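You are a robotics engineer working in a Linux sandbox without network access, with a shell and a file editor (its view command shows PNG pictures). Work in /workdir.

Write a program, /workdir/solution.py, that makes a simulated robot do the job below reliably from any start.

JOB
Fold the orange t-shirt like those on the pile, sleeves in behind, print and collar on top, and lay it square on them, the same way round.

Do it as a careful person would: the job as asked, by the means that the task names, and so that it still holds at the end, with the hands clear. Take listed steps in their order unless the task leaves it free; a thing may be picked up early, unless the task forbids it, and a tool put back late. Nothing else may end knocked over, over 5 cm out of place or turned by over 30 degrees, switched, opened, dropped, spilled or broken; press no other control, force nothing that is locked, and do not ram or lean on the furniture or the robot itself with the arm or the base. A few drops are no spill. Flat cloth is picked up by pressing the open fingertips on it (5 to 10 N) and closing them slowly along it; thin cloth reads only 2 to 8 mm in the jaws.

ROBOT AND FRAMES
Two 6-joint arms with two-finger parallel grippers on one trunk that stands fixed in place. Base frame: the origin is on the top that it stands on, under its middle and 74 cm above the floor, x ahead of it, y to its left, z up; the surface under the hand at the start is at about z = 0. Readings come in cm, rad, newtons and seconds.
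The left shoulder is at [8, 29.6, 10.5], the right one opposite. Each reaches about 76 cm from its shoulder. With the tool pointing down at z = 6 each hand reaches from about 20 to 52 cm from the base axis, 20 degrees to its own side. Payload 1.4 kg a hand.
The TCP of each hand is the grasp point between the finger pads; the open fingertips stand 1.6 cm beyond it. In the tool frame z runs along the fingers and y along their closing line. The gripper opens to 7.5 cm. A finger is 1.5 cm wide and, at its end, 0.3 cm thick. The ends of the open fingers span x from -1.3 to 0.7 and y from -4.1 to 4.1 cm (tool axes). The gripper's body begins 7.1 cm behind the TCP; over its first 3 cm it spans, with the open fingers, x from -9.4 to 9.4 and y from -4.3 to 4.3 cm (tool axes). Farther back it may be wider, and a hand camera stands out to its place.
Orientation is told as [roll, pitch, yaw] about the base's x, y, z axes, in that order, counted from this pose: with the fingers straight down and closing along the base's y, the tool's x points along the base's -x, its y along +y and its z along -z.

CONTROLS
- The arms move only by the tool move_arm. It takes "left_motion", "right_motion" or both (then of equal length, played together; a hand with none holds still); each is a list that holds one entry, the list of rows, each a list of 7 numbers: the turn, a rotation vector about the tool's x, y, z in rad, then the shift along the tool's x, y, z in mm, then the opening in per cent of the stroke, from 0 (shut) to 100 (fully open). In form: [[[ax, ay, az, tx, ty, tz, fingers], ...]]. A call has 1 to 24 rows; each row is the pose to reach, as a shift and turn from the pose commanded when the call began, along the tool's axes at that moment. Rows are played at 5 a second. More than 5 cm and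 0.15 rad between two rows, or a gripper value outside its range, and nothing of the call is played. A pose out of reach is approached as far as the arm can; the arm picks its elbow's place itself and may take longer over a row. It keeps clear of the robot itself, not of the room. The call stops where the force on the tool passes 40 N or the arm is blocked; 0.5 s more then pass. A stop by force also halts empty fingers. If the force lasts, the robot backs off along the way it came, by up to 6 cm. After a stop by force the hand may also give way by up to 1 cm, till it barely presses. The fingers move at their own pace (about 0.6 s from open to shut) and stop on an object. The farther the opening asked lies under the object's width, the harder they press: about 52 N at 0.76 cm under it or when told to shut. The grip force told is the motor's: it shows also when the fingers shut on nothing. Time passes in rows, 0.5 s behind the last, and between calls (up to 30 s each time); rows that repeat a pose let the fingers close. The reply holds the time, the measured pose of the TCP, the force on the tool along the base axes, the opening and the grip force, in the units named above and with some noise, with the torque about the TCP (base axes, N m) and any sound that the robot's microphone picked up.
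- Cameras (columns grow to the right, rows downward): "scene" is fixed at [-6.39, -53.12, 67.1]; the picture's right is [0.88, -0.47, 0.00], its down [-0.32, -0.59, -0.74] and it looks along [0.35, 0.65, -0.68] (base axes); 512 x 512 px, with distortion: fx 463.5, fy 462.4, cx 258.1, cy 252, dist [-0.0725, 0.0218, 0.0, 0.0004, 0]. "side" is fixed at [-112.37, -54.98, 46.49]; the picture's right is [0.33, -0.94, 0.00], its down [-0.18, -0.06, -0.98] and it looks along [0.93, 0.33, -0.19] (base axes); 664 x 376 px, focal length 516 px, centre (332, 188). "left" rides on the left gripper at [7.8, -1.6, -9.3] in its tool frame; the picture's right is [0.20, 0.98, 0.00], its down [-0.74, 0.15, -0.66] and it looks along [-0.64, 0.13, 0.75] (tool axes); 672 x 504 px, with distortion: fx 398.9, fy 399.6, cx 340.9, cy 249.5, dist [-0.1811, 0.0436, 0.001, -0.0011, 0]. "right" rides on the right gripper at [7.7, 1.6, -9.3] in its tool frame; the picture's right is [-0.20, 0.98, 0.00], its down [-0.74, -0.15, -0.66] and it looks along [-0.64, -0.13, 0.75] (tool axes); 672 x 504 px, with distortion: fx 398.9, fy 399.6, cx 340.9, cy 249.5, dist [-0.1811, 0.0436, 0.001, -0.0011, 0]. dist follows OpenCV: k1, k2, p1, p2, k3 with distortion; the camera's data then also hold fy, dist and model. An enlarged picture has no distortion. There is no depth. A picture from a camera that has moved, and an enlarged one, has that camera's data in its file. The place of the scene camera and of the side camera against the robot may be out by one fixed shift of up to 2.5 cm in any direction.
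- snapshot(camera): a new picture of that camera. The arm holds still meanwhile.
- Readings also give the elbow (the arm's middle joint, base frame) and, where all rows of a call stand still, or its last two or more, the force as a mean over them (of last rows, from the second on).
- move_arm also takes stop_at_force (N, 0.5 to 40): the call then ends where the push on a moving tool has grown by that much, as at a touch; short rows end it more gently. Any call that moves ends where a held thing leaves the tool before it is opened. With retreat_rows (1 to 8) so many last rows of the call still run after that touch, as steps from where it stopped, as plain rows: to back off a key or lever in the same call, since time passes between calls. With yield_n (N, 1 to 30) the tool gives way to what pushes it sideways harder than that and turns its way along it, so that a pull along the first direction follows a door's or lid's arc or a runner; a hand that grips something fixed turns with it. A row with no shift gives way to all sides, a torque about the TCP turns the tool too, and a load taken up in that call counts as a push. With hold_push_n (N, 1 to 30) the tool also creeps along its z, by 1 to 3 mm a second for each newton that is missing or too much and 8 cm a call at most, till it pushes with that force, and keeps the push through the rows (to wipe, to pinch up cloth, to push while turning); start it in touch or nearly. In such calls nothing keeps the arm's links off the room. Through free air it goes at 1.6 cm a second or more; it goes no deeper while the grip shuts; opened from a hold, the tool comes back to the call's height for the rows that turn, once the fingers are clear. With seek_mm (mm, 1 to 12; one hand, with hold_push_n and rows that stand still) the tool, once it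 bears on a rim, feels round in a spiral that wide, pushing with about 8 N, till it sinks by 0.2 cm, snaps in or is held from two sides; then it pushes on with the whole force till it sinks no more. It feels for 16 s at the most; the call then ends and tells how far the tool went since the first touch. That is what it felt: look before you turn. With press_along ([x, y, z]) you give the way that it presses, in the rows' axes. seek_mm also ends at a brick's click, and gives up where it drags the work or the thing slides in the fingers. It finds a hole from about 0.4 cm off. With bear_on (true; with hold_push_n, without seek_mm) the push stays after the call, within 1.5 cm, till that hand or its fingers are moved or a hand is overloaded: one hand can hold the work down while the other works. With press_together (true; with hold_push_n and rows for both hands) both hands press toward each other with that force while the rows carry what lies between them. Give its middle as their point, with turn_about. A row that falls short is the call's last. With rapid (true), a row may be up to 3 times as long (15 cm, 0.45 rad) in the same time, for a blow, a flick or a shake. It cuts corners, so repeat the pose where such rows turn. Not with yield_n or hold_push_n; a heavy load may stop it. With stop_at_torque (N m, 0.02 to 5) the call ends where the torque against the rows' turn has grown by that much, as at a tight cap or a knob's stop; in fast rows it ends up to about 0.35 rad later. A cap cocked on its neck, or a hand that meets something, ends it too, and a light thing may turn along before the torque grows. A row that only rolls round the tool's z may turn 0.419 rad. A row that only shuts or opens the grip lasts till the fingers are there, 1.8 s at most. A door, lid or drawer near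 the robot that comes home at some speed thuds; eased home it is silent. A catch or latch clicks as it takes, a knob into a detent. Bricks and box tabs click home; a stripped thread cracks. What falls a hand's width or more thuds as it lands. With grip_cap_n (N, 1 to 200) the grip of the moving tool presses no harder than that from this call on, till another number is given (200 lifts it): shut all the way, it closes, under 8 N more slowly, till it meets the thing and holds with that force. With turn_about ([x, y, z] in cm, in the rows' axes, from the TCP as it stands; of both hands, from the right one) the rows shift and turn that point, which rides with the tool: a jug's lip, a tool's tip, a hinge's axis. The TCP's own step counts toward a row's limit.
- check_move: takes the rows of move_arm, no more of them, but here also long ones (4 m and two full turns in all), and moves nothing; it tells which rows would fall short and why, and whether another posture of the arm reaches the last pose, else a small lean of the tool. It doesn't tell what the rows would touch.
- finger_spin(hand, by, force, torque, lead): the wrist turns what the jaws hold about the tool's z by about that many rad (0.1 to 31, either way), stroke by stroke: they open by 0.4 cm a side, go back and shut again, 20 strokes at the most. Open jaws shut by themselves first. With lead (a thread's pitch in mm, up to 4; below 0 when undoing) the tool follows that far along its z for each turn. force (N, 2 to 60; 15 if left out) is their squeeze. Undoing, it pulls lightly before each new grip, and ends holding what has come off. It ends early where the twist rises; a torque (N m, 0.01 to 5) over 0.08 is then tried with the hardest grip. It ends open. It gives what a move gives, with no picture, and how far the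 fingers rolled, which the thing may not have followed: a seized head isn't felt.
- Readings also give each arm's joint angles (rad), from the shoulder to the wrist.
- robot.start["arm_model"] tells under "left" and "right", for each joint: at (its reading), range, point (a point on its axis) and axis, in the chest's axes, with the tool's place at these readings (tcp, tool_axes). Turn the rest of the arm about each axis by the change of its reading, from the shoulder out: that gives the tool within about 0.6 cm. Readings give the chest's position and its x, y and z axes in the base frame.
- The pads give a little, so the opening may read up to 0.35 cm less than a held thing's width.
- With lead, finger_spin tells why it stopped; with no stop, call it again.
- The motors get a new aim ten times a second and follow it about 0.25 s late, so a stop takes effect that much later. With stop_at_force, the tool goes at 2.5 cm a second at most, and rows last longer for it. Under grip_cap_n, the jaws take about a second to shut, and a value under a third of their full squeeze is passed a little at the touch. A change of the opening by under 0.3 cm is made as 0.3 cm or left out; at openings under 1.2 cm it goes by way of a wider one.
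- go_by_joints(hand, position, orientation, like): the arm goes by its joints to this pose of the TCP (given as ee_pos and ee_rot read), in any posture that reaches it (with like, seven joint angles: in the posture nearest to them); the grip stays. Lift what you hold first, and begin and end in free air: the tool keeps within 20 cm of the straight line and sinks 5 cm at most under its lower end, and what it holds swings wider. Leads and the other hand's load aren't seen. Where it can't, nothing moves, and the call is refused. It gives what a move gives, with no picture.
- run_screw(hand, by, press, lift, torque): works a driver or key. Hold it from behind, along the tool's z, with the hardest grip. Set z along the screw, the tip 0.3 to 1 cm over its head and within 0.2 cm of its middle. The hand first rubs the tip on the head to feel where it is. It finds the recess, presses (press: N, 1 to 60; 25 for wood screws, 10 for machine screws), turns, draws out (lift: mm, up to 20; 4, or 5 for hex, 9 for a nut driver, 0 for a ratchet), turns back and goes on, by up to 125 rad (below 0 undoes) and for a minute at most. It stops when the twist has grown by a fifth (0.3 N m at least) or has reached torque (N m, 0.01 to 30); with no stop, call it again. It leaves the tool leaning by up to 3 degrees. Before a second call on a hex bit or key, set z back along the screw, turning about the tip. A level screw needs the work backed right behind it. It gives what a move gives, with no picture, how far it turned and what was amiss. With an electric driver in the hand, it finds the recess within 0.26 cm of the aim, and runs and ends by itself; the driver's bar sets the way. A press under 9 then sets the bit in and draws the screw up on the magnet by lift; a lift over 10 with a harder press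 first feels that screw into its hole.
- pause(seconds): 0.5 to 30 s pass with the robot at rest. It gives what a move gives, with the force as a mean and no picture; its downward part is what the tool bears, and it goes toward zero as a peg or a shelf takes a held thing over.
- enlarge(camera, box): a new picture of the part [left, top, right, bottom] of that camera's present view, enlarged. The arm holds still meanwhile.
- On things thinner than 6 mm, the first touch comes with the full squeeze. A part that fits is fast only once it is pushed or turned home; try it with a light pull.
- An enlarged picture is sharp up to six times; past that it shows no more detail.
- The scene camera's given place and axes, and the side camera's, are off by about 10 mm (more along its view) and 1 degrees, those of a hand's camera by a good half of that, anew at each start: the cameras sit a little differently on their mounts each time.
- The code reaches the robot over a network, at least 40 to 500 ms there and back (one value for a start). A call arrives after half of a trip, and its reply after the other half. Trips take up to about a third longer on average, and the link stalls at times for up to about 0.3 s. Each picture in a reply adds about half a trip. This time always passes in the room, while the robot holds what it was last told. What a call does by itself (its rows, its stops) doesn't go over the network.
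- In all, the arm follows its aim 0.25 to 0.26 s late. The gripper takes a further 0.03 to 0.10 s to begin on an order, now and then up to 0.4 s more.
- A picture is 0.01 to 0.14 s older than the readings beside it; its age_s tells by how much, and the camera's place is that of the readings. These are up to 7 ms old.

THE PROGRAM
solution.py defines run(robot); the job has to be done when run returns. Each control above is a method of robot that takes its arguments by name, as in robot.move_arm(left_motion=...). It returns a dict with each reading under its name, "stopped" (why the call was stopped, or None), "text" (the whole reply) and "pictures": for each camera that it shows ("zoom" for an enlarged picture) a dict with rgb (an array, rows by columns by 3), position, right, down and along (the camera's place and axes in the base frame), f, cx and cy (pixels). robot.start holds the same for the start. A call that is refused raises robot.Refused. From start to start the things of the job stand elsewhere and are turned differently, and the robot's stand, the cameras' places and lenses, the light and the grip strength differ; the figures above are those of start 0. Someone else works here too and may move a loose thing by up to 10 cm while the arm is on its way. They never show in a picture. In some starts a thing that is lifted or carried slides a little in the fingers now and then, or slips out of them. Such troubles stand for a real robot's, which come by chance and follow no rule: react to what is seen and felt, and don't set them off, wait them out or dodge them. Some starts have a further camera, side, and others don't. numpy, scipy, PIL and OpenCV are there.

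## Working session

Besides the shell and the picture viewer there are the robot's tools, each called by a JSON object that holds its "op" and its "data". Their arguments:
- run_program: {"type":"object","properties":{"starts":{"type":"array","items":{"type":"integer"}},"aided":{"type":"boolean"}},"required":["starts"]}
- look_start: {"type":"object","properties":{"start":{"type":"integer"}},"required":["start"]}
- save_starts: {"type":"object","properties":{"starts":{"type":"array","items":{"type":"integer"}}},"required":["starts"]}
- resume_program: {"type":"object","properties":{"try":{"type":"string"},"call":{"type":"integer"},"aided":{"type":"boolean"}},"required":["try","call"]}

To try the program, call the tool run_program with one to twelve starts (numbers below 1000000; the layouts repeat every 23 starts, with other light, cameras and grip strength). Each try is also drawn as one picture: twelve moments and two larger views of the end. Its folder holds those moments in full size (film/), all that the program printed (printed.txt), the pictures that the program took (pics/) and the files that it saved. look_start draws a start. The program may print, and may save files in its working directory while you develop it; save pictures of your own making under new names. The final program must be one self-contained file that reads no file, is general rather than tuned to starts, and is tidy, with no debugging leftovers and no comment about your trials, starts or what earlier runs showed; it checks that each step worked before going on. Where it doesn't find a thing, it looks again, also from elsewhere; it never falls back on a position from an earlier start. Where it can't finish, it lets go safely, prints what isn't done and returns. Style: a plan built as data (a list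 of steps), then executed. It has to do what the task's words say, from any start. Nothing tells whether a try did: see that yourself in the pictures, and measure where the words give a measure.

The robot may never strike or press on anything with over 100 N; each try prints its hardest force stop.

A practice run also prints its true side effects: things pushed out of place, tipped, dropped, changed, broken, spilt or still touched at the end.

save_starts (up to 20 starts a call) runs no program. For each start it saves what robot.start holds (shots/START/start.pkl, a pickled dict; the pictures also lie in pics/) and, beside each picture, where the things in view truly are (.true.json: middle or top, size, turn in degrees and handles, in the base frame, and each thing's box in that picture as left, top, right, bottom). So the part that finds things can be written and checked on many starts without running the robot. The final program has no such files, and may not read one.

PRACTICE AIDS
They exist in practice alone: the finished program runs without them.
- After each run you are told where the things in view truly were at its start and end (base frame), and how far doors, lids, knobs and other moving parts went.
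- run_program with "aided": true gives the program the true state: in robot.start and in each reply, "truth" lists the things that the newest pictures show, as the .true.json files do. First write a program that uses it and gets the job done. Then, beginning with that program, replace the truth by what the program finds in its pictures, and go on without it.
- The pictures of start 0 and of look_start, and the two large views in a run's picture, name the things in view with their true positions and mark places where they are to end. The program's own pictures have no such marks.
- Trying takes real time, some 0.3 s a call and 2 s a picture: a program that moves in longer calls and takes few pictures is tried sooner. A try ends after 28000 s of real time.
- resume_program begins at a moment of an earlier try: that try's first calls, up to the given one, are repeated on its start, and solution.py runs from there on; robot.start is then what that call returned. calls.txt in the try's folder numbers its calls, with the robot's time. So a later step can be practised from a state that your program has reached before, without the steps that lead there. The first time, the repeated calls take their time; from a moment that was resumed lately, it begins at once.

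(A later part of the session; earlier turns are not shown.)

```bash
cat /tmp/bash_jobs.1000/5a5a8d96740a/rc 2>/dev/null; cat /tmp/bash_jobs.1000/5a5a8d96740a/stdout | tail -30; cat /tmp/bash_jobs.1000/5a5a8d96740a/stderr | tail; cat /tmp/a.txt /tmp/b.txt | tail -60; ps aux | grep python | head
```

```text
0
042_415:10  slide inf [24.9  9.6] -40 [23.2  8.4] -33 11s
042_415:10  slide inf [23.2  8.4] -33 [18.8  6.4] -30 44s
042_416:16  slide inf [33.3 -1.4] -40 [26.8 -1.4] -16 94s
042_416:16  slide inf [26.8 -1.4] -16 [22.9  4. ] -19 66s
042_416:16  slide inf [22.9  4. ] -19 [21.8  8.2] -34 78s
042_416:16 [-3.1 -1.6] 10 cost 21.0 | lean 3 td [-0.2 0.9 0.3] e7.1 end [0.3 0.9 0.2] e0.5 | lean 29 td [-1. -0.2 0. ] e0.8 end [-1. 0.1 -0.2] e0.4 129s
042_418:16  slide inf [33.1 -1.2] -37 [23.3  3.9] -38 43s
042_418:16 [-0.7 -0.3] 3 cost 18.5 | lean 14 td [-0.4 0.5 0.8] e0.6 end [0.2 1. 0.1] e0.4 | lean 29 td [-0.9 0.2 0.5] e0.5 end [-0.8 0.4 -0.4] e0.6 63s
042_424:24  slide inf [27.9 16.5] 71 [20.8 11.4] 11 2s
042_424:24  slide inf [20.8 11.4] 11 [21.3 14.1] -0 6s
042_424:24 [-0.  0.] 0 cost 0.6 | lean -0 td [0.1 0.9 0.4] e0.6 end [0.2 0.9 0.4] e0.0 | lean 7 td [-0.1 0.9 0.4] e1.0 end [-0. 1. 0.2] e0.0 2s
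043_463:12  slide inf [36.5  3.5] -25 [28.6 -4.2] 14 2s
043_463:12 [ 0. -0.] 0 cost 2.5 | lean 34 td [-0.8 0.6 -0. ] e0.7 end [-0.1 1. 0.1] e0.1 | lean 10 td [-0.1 0.9 0.5] e0.3 end [-0.1 1. 0.3] e0.0 1s
043_465:10  slide inf [39.5 -6.4] 29 [30.  -6.4] 22 2s
043_465:10 [0. 0.] 0 cost 1.0 | lean 22 td [-0.1 1. 0.2] e0.3 end [-0. 1. 0.2] e0.0 | lean 14 td [-0.1 0.9 0.4] e0.2 end [-0.1 1. 0.2] e0.0 1s
043_466:9 [-2.1  2.1] -16 cost 3.0 | lean 28 td [-0.4 0.9 0.3] e0.4 end [-0.1 1. 0. ] e0.1 | lean 10 td [-0.1 0.9 0.4] e0.4 end [-0. 0.9 0.4] e0.1 1s
043_469:10  slide inf [41.4 -9.5] 38 [31.7 -9. ] 15 2s
043_469:10 [-4.1  2.9] -23 cost 1.6 | lean 26 td [-0.1 0.9 0.3] e0.3 end [-0. 1. 0.1] e0.1 | lean 10 td [-0.1 0.9 0.4] e0.3 end [-0.1 0.9 0.3] e0.1 1s
043_472:12  slide inf [33.5  2.3] 5 [28.  -4.4] 26 91s
043_472:12  slide inf [28.  -4.4] 26 [23.3 -9.6] 32 49s
043_472:12  slide inf [23.3 -9.6] 32 [19.6 -6.7] 34 66s
043_472:12  slide 22.0 [19.6 -6.7] 34 [17.2 -5.7] 42 67s
043_474:11  slide inf [34.6 -2.5] -18 [29.9 -5.4] 1 2s
043_474:11 [0. 0.] 0 cost 1.3 | lean 26 td [-0.6 0.8 0.2] e0.5 end [-0.1 1. 0.1] e0.1 | lean 3 td [-0.1 0.9 0.4] e0.3 end [-0.1 1. 0.3] e0.1 1s
043_477:14  slide inf [ 43.4 -12.9] 35 [ 32.5 -11.3] 16 1s
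043_477:14 [-1.5  0.9] -9 cost 1.7 | lean 22 td [-0.2 0.9 0.3] e0.4 end [-0. 1. 0.1] e0.1 | lean 14 td [-0.1 0.9 0.4] e0.3 end [-0.1 1. 0.3] e0.1 1s
043_478:9  slide inf [39.7 -6.7] 31 [31.  -9.8] 24 2s
043_478:9 [-1.5  1.9] -10 cost 2.8 | lean 13 td [-0.4 0.9 0.2] e0.4 end [-0.1 1. 0.1] e0.0 | lean 16 td [-0.1 0.9 0.4] e0.2 end [-0.1 1. 0.2] e0.0 2s
043_481:9 NO MOVE
043_482:41 [-0.  0.] 0 cost 3.6 | lean 36 td [-0.7 0.7 0.2] e6.8 end [-0.2 1. -0. ] e0.1 | lean 3 td [-0.1 0.9 0.4] e0.4 end [-0.1 0.9 0.3] e0.0 1s
042_415:10  slide inf [36.6  6.7] 15 [27.2  8.3] -23 137s
042_415:10  slide inf [27.2  8.3] -23 [24.9  9.6] -40 37s
042_415:10  slide inf [24.9  9.6] -40 [23.2  8.4] -33 11s
042_415:10  slide inf [23.2  8.4] -33 [18.8  6.4] -30 44s
042_416:16  slide inf [33.3 -1.4] -40 [26.8 -1.4] -16 94s
042_416:16  slide inf [26.8 -1.4] -16 [22.9  4. ] -19 66s
042_416:16  slide inf [22.9  4. ] -19 [21.8  8.2] -34 78s
042_416:16 [-3.1 -1.6] 10 cost 21.0 | lean 3 td [-0.2 0.9 0.3] e7.1 end [0.3 0.9 0.2] e0.5 | lean 29 td [-1. -0.2 0. ] e0.8 end [-1. 0.1 -0.2] e0.4 129s
042_418:16  slide inf [33.1 -1.2] -37 [23.3  3.9] -38 43s
042_418:16 [-0.7 -0.3] 3 cost 18.5 | lean 14 td [-0.4 0.5 0.8] e0.6 end [0.2 1. 0.1] e0.4 | lean 29 td [-0.9 0.2 0.5] e0.5 end [-0.8 0.4 -0.4] e0.6 63s
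042_424:24  slide inf [27.9 16.5] 71 [20.8 11.4] 11 2s
042_424:24  slide inf [20.8 11.4] 11 [21.3 14.1] -0 6s
042_424:24 [-0.  0.] 0 cost 0.6 | lean -0 td [0.1 0.9 0.4] e0.6 end [0.2 0.9 0.4] e0.0 | lean 7 td [-0.1 0.9 0.4] e1.0 end [-0. 1. 0.2] e0.0 2s
043_463:12  slide inf [36.5  3.5] -25 [28.6 -4.2] 14 2s
043_463:12 [ 0. -0.] 0 cost 2.5 | lean 34 td [-0.8 0.6 -0. ] e0.7 end [-0.1 1. 0.1] e0.1 | lean 10 td [-0.1 0.9 0.5] e0.3 end [-0.1 1. 0.3] e0.0 1s
043_465:10  slide inf [39.5 -6.4] 29 [30.  -6.4] 22 2s
043_465:10 [0. 0.] 0 cost 1.0 | lean 22 td [-0.1 1. 0.2] e0.3 end [-0. 1. 0.2] e0.0 | lean 14 td [-0.1 0.9 0.4] e0.2 end [-0.1 1. 0.2] e0.0 1s
043_466:9 [-2.1  2.1] -16 cost 3.0 | lean 28 td [-0.4 0.9 0.3] e0.4 end [-0.1 1. 0. ] e0.1 | lean 10 td [-0.1 0.9 0.4] e0.4 end [-0. 0.9 0.4] e0.1 1s
043_469:10  slide inf [41.4 -9.5] 38 [31.7 -9. ] 15 2s
043_469:10 [-4.1  2.9] -23 cost 1.6 | lean 26 td [-0.1 0.9 0.3] e0.3 end [-0. 1. 0.1] e0.1 | lean 10 td [-0.1 0.9 0.4] e0.3 end [-0.1 0.9 0.3] e0.1 1s
043_472:12  slide inf [33.5  2.3] 5 [28.  -4.4] 26 91s
043_472:12  slide inf [28.  -4.4] 26 [23.3 -9.6] 32 49s
043_472:12  slide inf [23.3 -9.6] 32 [19.6 -6.7] 34 66s
043_472:12  slide 22.0 [19.6 -6.7] 34 [17.2 -5.7] 42 67s
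043_474:11  slide inf [34.6 -2.5] -18 [29.9 -5.4] 1 2s
043_474:11 [0. 0.] 0 cost 1.3 | lean 26 td [-0.6 0.8 0.2] e0.5 end [-0.1 1. 0.1] e0.1 | lean 3 td [-0.1 0.9 0.4] e0.3 end [-0.1 1. 0.3] e0.1 1s
043_477:14  slide inf [ 43.4 -12.9] 35 [ 32.5 -11.3] 16 1s
043_477:14 [-1.5  0.9] -9 cost 1.7 | lean 22 td [-0.2 0.9 0.3] e0.4 end [-0. 1. 0.1] e0.1 | lean 14 td [-0.1 0.9 0.4] e0.3 end [-0.1 1. 0.3] e0.1 1s
043_478:9  slide inf [39.7 -6.7] 31 [31.  -9.8] 24 2s
043_478:9 [-1.5  1.9] -10 cost 2.8 | lean 13 td [-0.4 0.9 0.2] e0.4 end [-0.1 1. 0.1] e0.0 | lean 16 td [-0.1 0.9 0.4] e0.2 end [-0.1 1. 0.2] e0.0 2s
043_481:9 NO MOVE
043_482:41 [-0.  0.] 0 cost 3.6 | lean 36 td [-0.7 0.7 0.2] e6.8 end [-0.2 1. -0. ] e0.1 | lean 3 td [-0.1 0.9 0.4] e0.4 end [-0.1 0.9 0.3] e0.0 1s
agent    16998  0.0  0.0   4320  2664 ?        S    19:57   0:00 grep python
```

```bash
cd /workdir; wc -l src/*.py; cat src/pa_steps.py
```

```text
    72 src/base0.py
     1 src/cfg.py
    74 src/dev.py
   160 src/dev2.py
    22 src/e1.py
    13 src/e10.py
    18 src/e11.py
    17 src/e12.py
    46 src/e13.py
    24 src/e14.py
    26 src/e15.py
    23 src/e16.py
    18 src/e17.py
    49 src/e2.py
    17 src/e20.py
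    95 src/e3.py
   147 src/e4.py
   104 src/e5.py
    66 src/e6.py
    49 src/e7.py
    55 src/e8.py
    35 src/e9.py
    49 src/e_common.py
    78 src/kin0.py
    74 src/old_p3.py
   178 src/p1_body.py
   290 src/p2_motion.py
   121 src/p3_pictures.py
   135 src/p4_survey.py
   404 src/p5_eyes.py
   200 src/p6_shape.py
   269 src/p7_grip.py
   135 src/p8_moves.py
   113 src/p9_places.py
   298 src/pa_steps.py
    67 src/pb_plan.py
    57 src/x1.py
    66 src/x2.py
     3 src/x3.py
     1 src/x4.py
     3 src/x5.py
  3672 total


# ---------------------------------------------------------------- the steps
# A step proposes moves, the best first. Each is given as its sets of grips, the points that the
# shirt should cover after it, and what is known of the job once it has been made.

class Job:
    """The robot, and what is known of the room and the shirt."""

    def __init__(self, robot):
        self.room = Room()
        self.arms = Arms(robot, self.room)
        self.eyes = Eyes(robot, self.arms)
        self.random = np.random.default_rng(0)
        self.free_place, self.last_held = np.array([25.0, 0.0]), np.array([[25.0, 0.0]])
        self.shirt = self.form = self.shape = self.width = self.places = self.hands = self.packet = None
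        self.tries = self.untangled = self.laid = 0
        self.side_on_top, self.kept, self.height, self.balked = False, False, 0.4, []

    def explore(self):
        middle = survey(self.arms, self.eyes)
        self.choose_places()
        self.look(ring(middle, 16.0))

    def choose_places(self):
        """Measure the pile, and find the places beside it where the shirt can be spread and folded."""
        self.find_pile_again()
        self.width = self.width or self.room.pile.size[0] - 1.5
        places = sorted(((*place, hands) for hands in (HANDS, HANDS[::-1]) for place in placements(
            lambda shape: spread_cost(self.room, shape, self.width, hands), self.random)), key=lambda place: place[0])
        self.places, self.hands = [place for place in places if place[0] < places[0][0] + 16.0], places[0][2]
        self.free_place = places[0][1].on_table([-3, LENGTH / 2])

    def find_pile_again(self, beside=None):
        pile = self.room.pile
        for margin in (0.0, 14.0):
            views = self.eyes.close_ups(Pile(pile.centre, pile.collar, pile.size + margin, pile.top))
            found = find_pile(views, Grid(pile.centre, 30, 0.25), pile.top, beside)
            if found and (not self.width or np.abs(found.size - pile.size).max() < 1.0):
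                self.room.pile = found
                return

    def look(self, expected):
        """See how the shirt lies: where it is expected, else anywhere on the table, else on the pile."""
        for points in () if self.packet else (expected, ring(self.free_place, 36.0)):
            with contextlib.suppress(Failure):
                self.shirt = self.eyes.outline(points, self.height)
                if has_moved(self.room.pile, self.shirt.views):
                    self.choose_places()
                    self.shirt = self.eyes.outline(points, self.height)
                return
        pile = self.room.pile
        shift = self.shape.origin - square_on(pile, self.packet.size).origin if self.packet else np.zeros(2)
        stack = Pile(pile.centre + shift / 2, pile.collar, pile.size + np.abs(pile.axes @ shift) + 1.0, pile.top + 1.3)
        self.shirt = Outline(self.eyes.close_ups(stack), Grid(stack.centre, 32, 0.25), None, stack.top)

    def has_balked_at(self, move):
        return any(sum(np.linalg.norm(grip.point - point) < 3.0 for point in self.balked) > 1
                   for grip in move.grips.values())

    def attempt(self, proposals):
        """Make the first move that is possible and look at the outcome; tell whether there was one."""
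        for options, covered, known in proposals:
            move = possible(self.room, options)
            if not move or self.has_balked_at(move):
                continue
            try:
                self.last_held = perform(self.arms, move)
                vars(self).update(known, balked=[])
            except NoWay:
                continue
            except Failure as failure:
                print(f"A move had to be broken off: {failure}.")
                self.balked = self.balked[-6:] + [grip.point for grip in move.grips.values()]
                with contextlib.suppress(Failure):
                    let_go(self.arms, self.free_place)
                covered = self.shirt.rim[::25]
            self.look(covered)
            return True
        return False


def string_out(job):
    """Draw the shirt out by one of its ends."""
    shirt, room = job.shirt, job.room
    ends = sorted((point for _, point in shirt.corners()[:7]),
                  key=lambda point: job.random.normal() - np.linalg.norm(point - shirt.centre)
                  - 0.3 * np.linalg.norm(point - job.last_held, axis=1).min())
    height = room.pile.top if shirt.height > room.pile.top else 0.0
    for end in room.pile.centre + job.random.uniform(-5.0, 5.0, (3, 2)) @ room.pile.axes if height else ends:
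        for hand in sorted(HANDS, key=lambda hand: room.strain(hand, end)):
            def cost(goal):
                return (lay_out_cost(room, goal, [hand], 0.0, 48.0)
                        + pair_awkwardness(room, goal.on_table([[2, 0], [-3, 0]]), goal.on_table([[-49, 4], [-49, -4]])))

            for _, goal in placements(cost, job.random, count=2):
                yield lay_out({hand: end_grip(shirt, end, height)}, goal, [45.0]), goal.on_table(box(18, -52, 4)[:, ::-1]), {}


def stretch(job):
    """Lay the shirt out by two points of its rim that lie far apart, so that what hung down can be taken next.

    That leads to its sleeves' ends and then to a diagonal, whose sleeve should be in the hand that suits the work place."""
    room, shirt = job.room, job.shirt
    corners = [(min(angle, 1.3), point, np.linalg.norm(point - job.last_held, axis=1) < 8.0)
               for angle, point in shirt.corners()[:7]]
    choices = []
    for first, second in itertools.permutations(corners, 2):
        ends, span, kept = dict(zip(job.hands, (first[1], second[1]))), np.linalg.norm(first[1] - second[1]), first[2] | second[2]
        stale = (first[2].any() and second[2].any()) or (job.untangled > 3 and (kept & job.kept).any())
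        if span > 22 and room.awkwardness(ends["left"][None], ends["right"][None]) < 40:
            choices.append((span + 4.0 * (first[0] + second[0]) + 3.0 * second[2].any() - 19.0 * stale
                            + job.random.normal(), span, ends, kept))
    for _, span, ends, kept in sorted(choices, key=lambda choice: -choice[0])[:6]:
        span = np.clip(span + 3.0, 42.0, 51.0)

        def cost(goal):
            far = (goal.on_table([[-1, sign * span / 2], [-31, sign * 12]]) for sign in (-1, 1))
            return lay_out_cost(room, goal, job.hands, span, 35.0) + 0.7 * room.awkwardness(**dict(zip(job.hands, far)))

        for _, goal in placements(cost, job.random, count=2):
            yield (lay_out({hand: end_grip(shirt, end) for hand, end in ends.items()}, goal, [34.5, 34.5], span, 56.0),
                   goal.on_table(box(52, -38, 4)[:, ::-1]), {"kept": kept})


def lay_by_side(job, side):
    """Lay the shirt out at a work place by the hem and the shoulder of one side, which folds that side in.

    The side falls onto the shirt's upper face if the shirt is turned over on the way."""
    for grips, on_line in fold_line_grips(job.shirt, side, job.width):
        for _, goal, hands in sorted(job.places, key=lambda place: place[0] + 3.0 * (place[1].sense == side.sense)):
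            line = Placement(goal.on_table([job.width / 2, FOLD_LINE_MIDDLE]), goal.collar, goal.sense)
            yield (lay_out(dict(zip(hands, grips)), line, FOLD_LINE_DROPS, FOLD_LINE_SPAN, 44.5 if on_line else 49.0, 6.0),
                   goal.on_table(half_open(job.width)), {"side_on_top": on_line and goal.sense != side.sense})


def fetch(job, pair):
    """Draw the shirt over the table till the hands can take it at a point of its hem and one of its shoulder."""
    room, shirt = job.room, job.shirt
    shape = Placement(shirt.centre, 0.0, 1)
    rim = [point for _, point in shirt.corners()[:4]]
    while len(rim) < 9:
        rim.append(shirt.rim[np.linalg.norm(shirt.rim[:, None] - rim, axis=-1).min(1).argmax()])
    handles = np.array([[*shape.on_shirt(point), *shape.axes @ shirt.inward(point)] for point in rim])

    def cost(goal):
        ends = [goal.on_table(shape.on_shirt(point) + 2.0 * heading(np.arange(3) * 2.1)) for point in pair]
        return (np.min([room.awkwardness(**dict(zip(hands, ends))) for hands in {place[2] for place in job.places}], 0)
                + room.overlap(goal.on_table(handles[:, :2])))

    for held, goal in drags(room, shape, handles, cost, job.random, 0.3):
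        if cost(goal) < 0.5 * cost(shape) and effort(room, drag(shape, held, goal)) < 2 * SMOOTH_SLIDE:
            yield drag(shape, held, goal), goal.on_table(1.1 * handles[:, :2])


UNTANGLING = [string_out] * 2 + [stretch] * 4


def spread(job):
    """Untangle the shirt till one of its sides lies open, and lay it out by that."""
    if job.packet:
        job.packet = None
        job.look(ring(job.room.pile.centre, 24.0))
    loose = {"height": 0.4, "side_on_top": False}
    if job.shirt.height > job.room.pile.top:
        yield from ((*proposal[:2], {**loose, "laid": 0, "untangled": 1}) for proposal in string_out(job))
        return
    least = np.interp(job.laid, [0, 1, 2, 3, 7, 8], [0.58, 0.63, 0.7, 0.75, 0.8, 1.0])
    sides = [(score, side) for score, side in open_sides(job.shirt) if score > least]
    for _, side in sides:
        for options, covered, known in lay_by_side(job, side):
            yield options, covered, {**loose, **known, "laid": job.laid + 1, "untangled": max(job.untangled, 3), "kept": False}
    for score, side in sides:
        if score > 0.68:
            for proposal in fetch(job, [grip.point for grip in next(fold_line_grips(job.shirt, side, job.width))[0]]):
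                yield *proposal, {**loose, "laid": job.laid + 0.5}
    first = job.untangled if job.shirt.area > 550 or job.untangled < 3 else 0
    for index in (first % len(UNTANGLING), 2 * (UNTANGLING[first % len(UNTANGLING)] is string_out)):
        for options, covered, known in UNTANGLING[index](job):
            yield options, covered, {**loose, **known, "laid": 0, "untangled": index + 1}


def here_or_elsewhere(job, next_move, easy, covered, handles, cost, care):
    """The next move where the cloth lies, or first a slide by two of some handles to where it comes more easily."""
    room, form, handles = job.room, job.form, np.array(handles, float)
    handles[:, :2] = [form.shape.on_shirt(job.shirt.nearest(point)) for point in form.shape.on_table(handles[:, :2])]

    def effort_at(place):
        return effort(room, next_move(Form(place, form.size, place.on_table(form.shape.on_shirt(np.array(form.handles)))))[0])

    def way(place, other):
        return np.linalg.norm(place.on_table(handles[:, :2]) - other.on_table(handles[:, :2]), axis=-1).mean(-1)

    def overlap(place):
        return room.overlap(place.on_table(covered))

    least, target = effort_at(form.shape) - 0.6, None
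    for _, place in placements(lambda place: cost(place) + overlap(place) + 0.25 * way(place, form.shape), job.random, form.shape, 24):
        if least < easy + 1.5 * job.tries:
            break
        value = effort_at(place) + 0.1 * overlap(place)
        if value < least:
            least, target = value, place
    if target:
        for pair, goal in drags(room, form.shape, handles, lambda goal: 3.0 * way(goal, target) + overlap(goal), job.random, care):
            slide = drag(form.shape, pair, goal)
            if way(goal, target) < 0.85 * way(form.shape, target) and effort(room, slide) < SMOOTH_SLIDE:
                yield slide, goal.on_table(covered + 0.15 * (covered - covered.mean(0))), {"shape": goal}
    yield next_move(form)


def fold_side(job):
    def fold(form):
        lines = job.width / 2 + 0.6 * (job.width / 2 - form.size)
        return side_fold(form.shape, lines, form.handles), form.shape.on_table(box(25, -2, 49)), {"laid": 0, "untangled": 0}

    handles = [[job.width / 2, 4, -1, 0], [job.width / 2, 39, -1, 0], [0, 0, 0, 1], [-11, 0, 0, 1],
               [-16.5, 12, 1, 0], [-9, 45.5, 0.4, -1], [-19, 40.5, 0.5, -0.9]]
    return here_or_elsewhere(job, fold, 2.6, half_open(job.width), handles,
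                             lambda goal: pair_awkwardness(job.room, *free_tracks(goal, job.width)), 2.0)


def fold_in_half(job):
    width, length = job.form.size

    def fold(strip):
        packet = folded(strip.shape, length)
        return (half_fold(strip.shape, length, strip.handles), packet.on_table(box(27, -3, 27)),
                {"shape": packet, "height": 1.3, "untangled": 0})

    handles = [[sign * width / 2, up, -sign, 0] for up in (4, length - 7) for sign in (-1, 1)]
    return here_or_elsewhere(job, fold, 2.0, box(width, 0, length), handles, lambda goal: strip_cost(job.room, goal, width), 1.0)


def deliver(job):
    packet, size = job.form.shape, job.form.size
    job.find_pile_again(as_pile(packet, size, 2.0))
    pile = job.room.pile
    handles = [[sign * (size[0] / 2 - 0.8 * way), up, -sign, way] for up, way in ((0, 2), (PACKET_HOLD, 0)) for sign in (-1, 1)]
    for shortfall in (0.0, 1.5, 3.0):
        goal = landing(pile, size, shortfall * unit(job.free_place - pile.centre))

        def carry(form):
            return (delivery(form.shape, form.handles, goal, pile.top, 5.2 if job.balked else 4.8), None,
                    {"packet": job.form, "shape": goal})

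        yield from here_or_elsewhere(job, carry, 3.0, box(size[0], 0, size[1]), handles,
                                     lambda place: packet_cost(job.room, place, size[0]), 1.0)


def square_up(job):
    """Pull the packet by the one point of its rim that brings all its corners nearest to the pile's."""
    packet, size, pile = job.form.shape, job.form.size, job.room.pile
    goal, middle, gyration = square_on(pile, size), np.array([0, size[1] / 2]), 0.4 * size.mean()
    wanted = np.r_[goal.on_table(middle) - packet.on_table(middle), gyration * wrap(goal.collar - packet.collar)]
    pulls = []
    for out, up, *inward in NUDGE_HANDLES:
        handle = size * [out, up]
        lever = (handle - middle) @ packet.axes / gyration
        effect = np.array([[1, 0], [0, 1], [-lever[1], lever[0]]])
        ways = heading(bearing(lever) + np.array([-0.7, 0.7])).T
        shares, left_over = optimize.nnls(effect @ ways, wanted)
        pulls.append((left_over, np.r_[handle, inward], effect @ ways @ shares))
    for left_over, handle, motion in sorted(pulls, key=lambda pull: pull[0]):
        if left_over < 0.8 * np.linalg.norm(wanted):
            collar = packet.collar + motion[2] / gyration
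            moved = Placement(packet.on_table(middle) + motion[:2] - middle[1] * heading(collar), collar, packet.sense)
            yield drag(packet, handle[None], moved, pile.top), None, {"shape": moved}


NUDGE_HANDLES = [(sign * out, up, -sign * across, along) for sign in (-1, 1) for out, up, across, along in (
    (0.25, 0.0, 0, 1), (0.5, 0.15, 1, 0), (0.5, 0.33, 1, 0), (0.5, 0.5, 1, 0), (0.5, 0.65, 1, 0), (0.5, 0.8, 1, -0.2))]


def is_half_open(job):
    return as_half_open(job.shirt, job.width) if job.side_on_top else None


def is_strip(job):
    return as_strip(job.shirt, job.shape, job.width)


def is_packet(job):
    return None if job.shirt.height > job.room.pile.top else as_packet(job.shirt, job.shape, job.room.pile.size + BULK)


def is_stacked(job):
    return as_stacked(job.shirt, job.shape, job.packet, job.room.pile) if job.packet else None


def is_square(job):
    form, pile = is_stacked(job), job.room.pile
    if not form or crease_area(job.shirt.views, form.shape, form.size, at_height(form.shape.on_table(form.marks[1]), pile.top + 2.5)) > MOST_CREASES:
        return None
    size = pile.size + BULK
    misses = (form.handles - square_on(pile, size).on_table(CORNERS * size)) @ pile.axes.T
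    overhang = pile.distance(job.shirt.rim_at([1.0, pile.top - 1.0, pile.top + 1.5])).min(0).max()
    return form if max(np.abs(misses).max(), np.abs(form.size - size).max(), overhang - 0.5) < 2.2 else None
```

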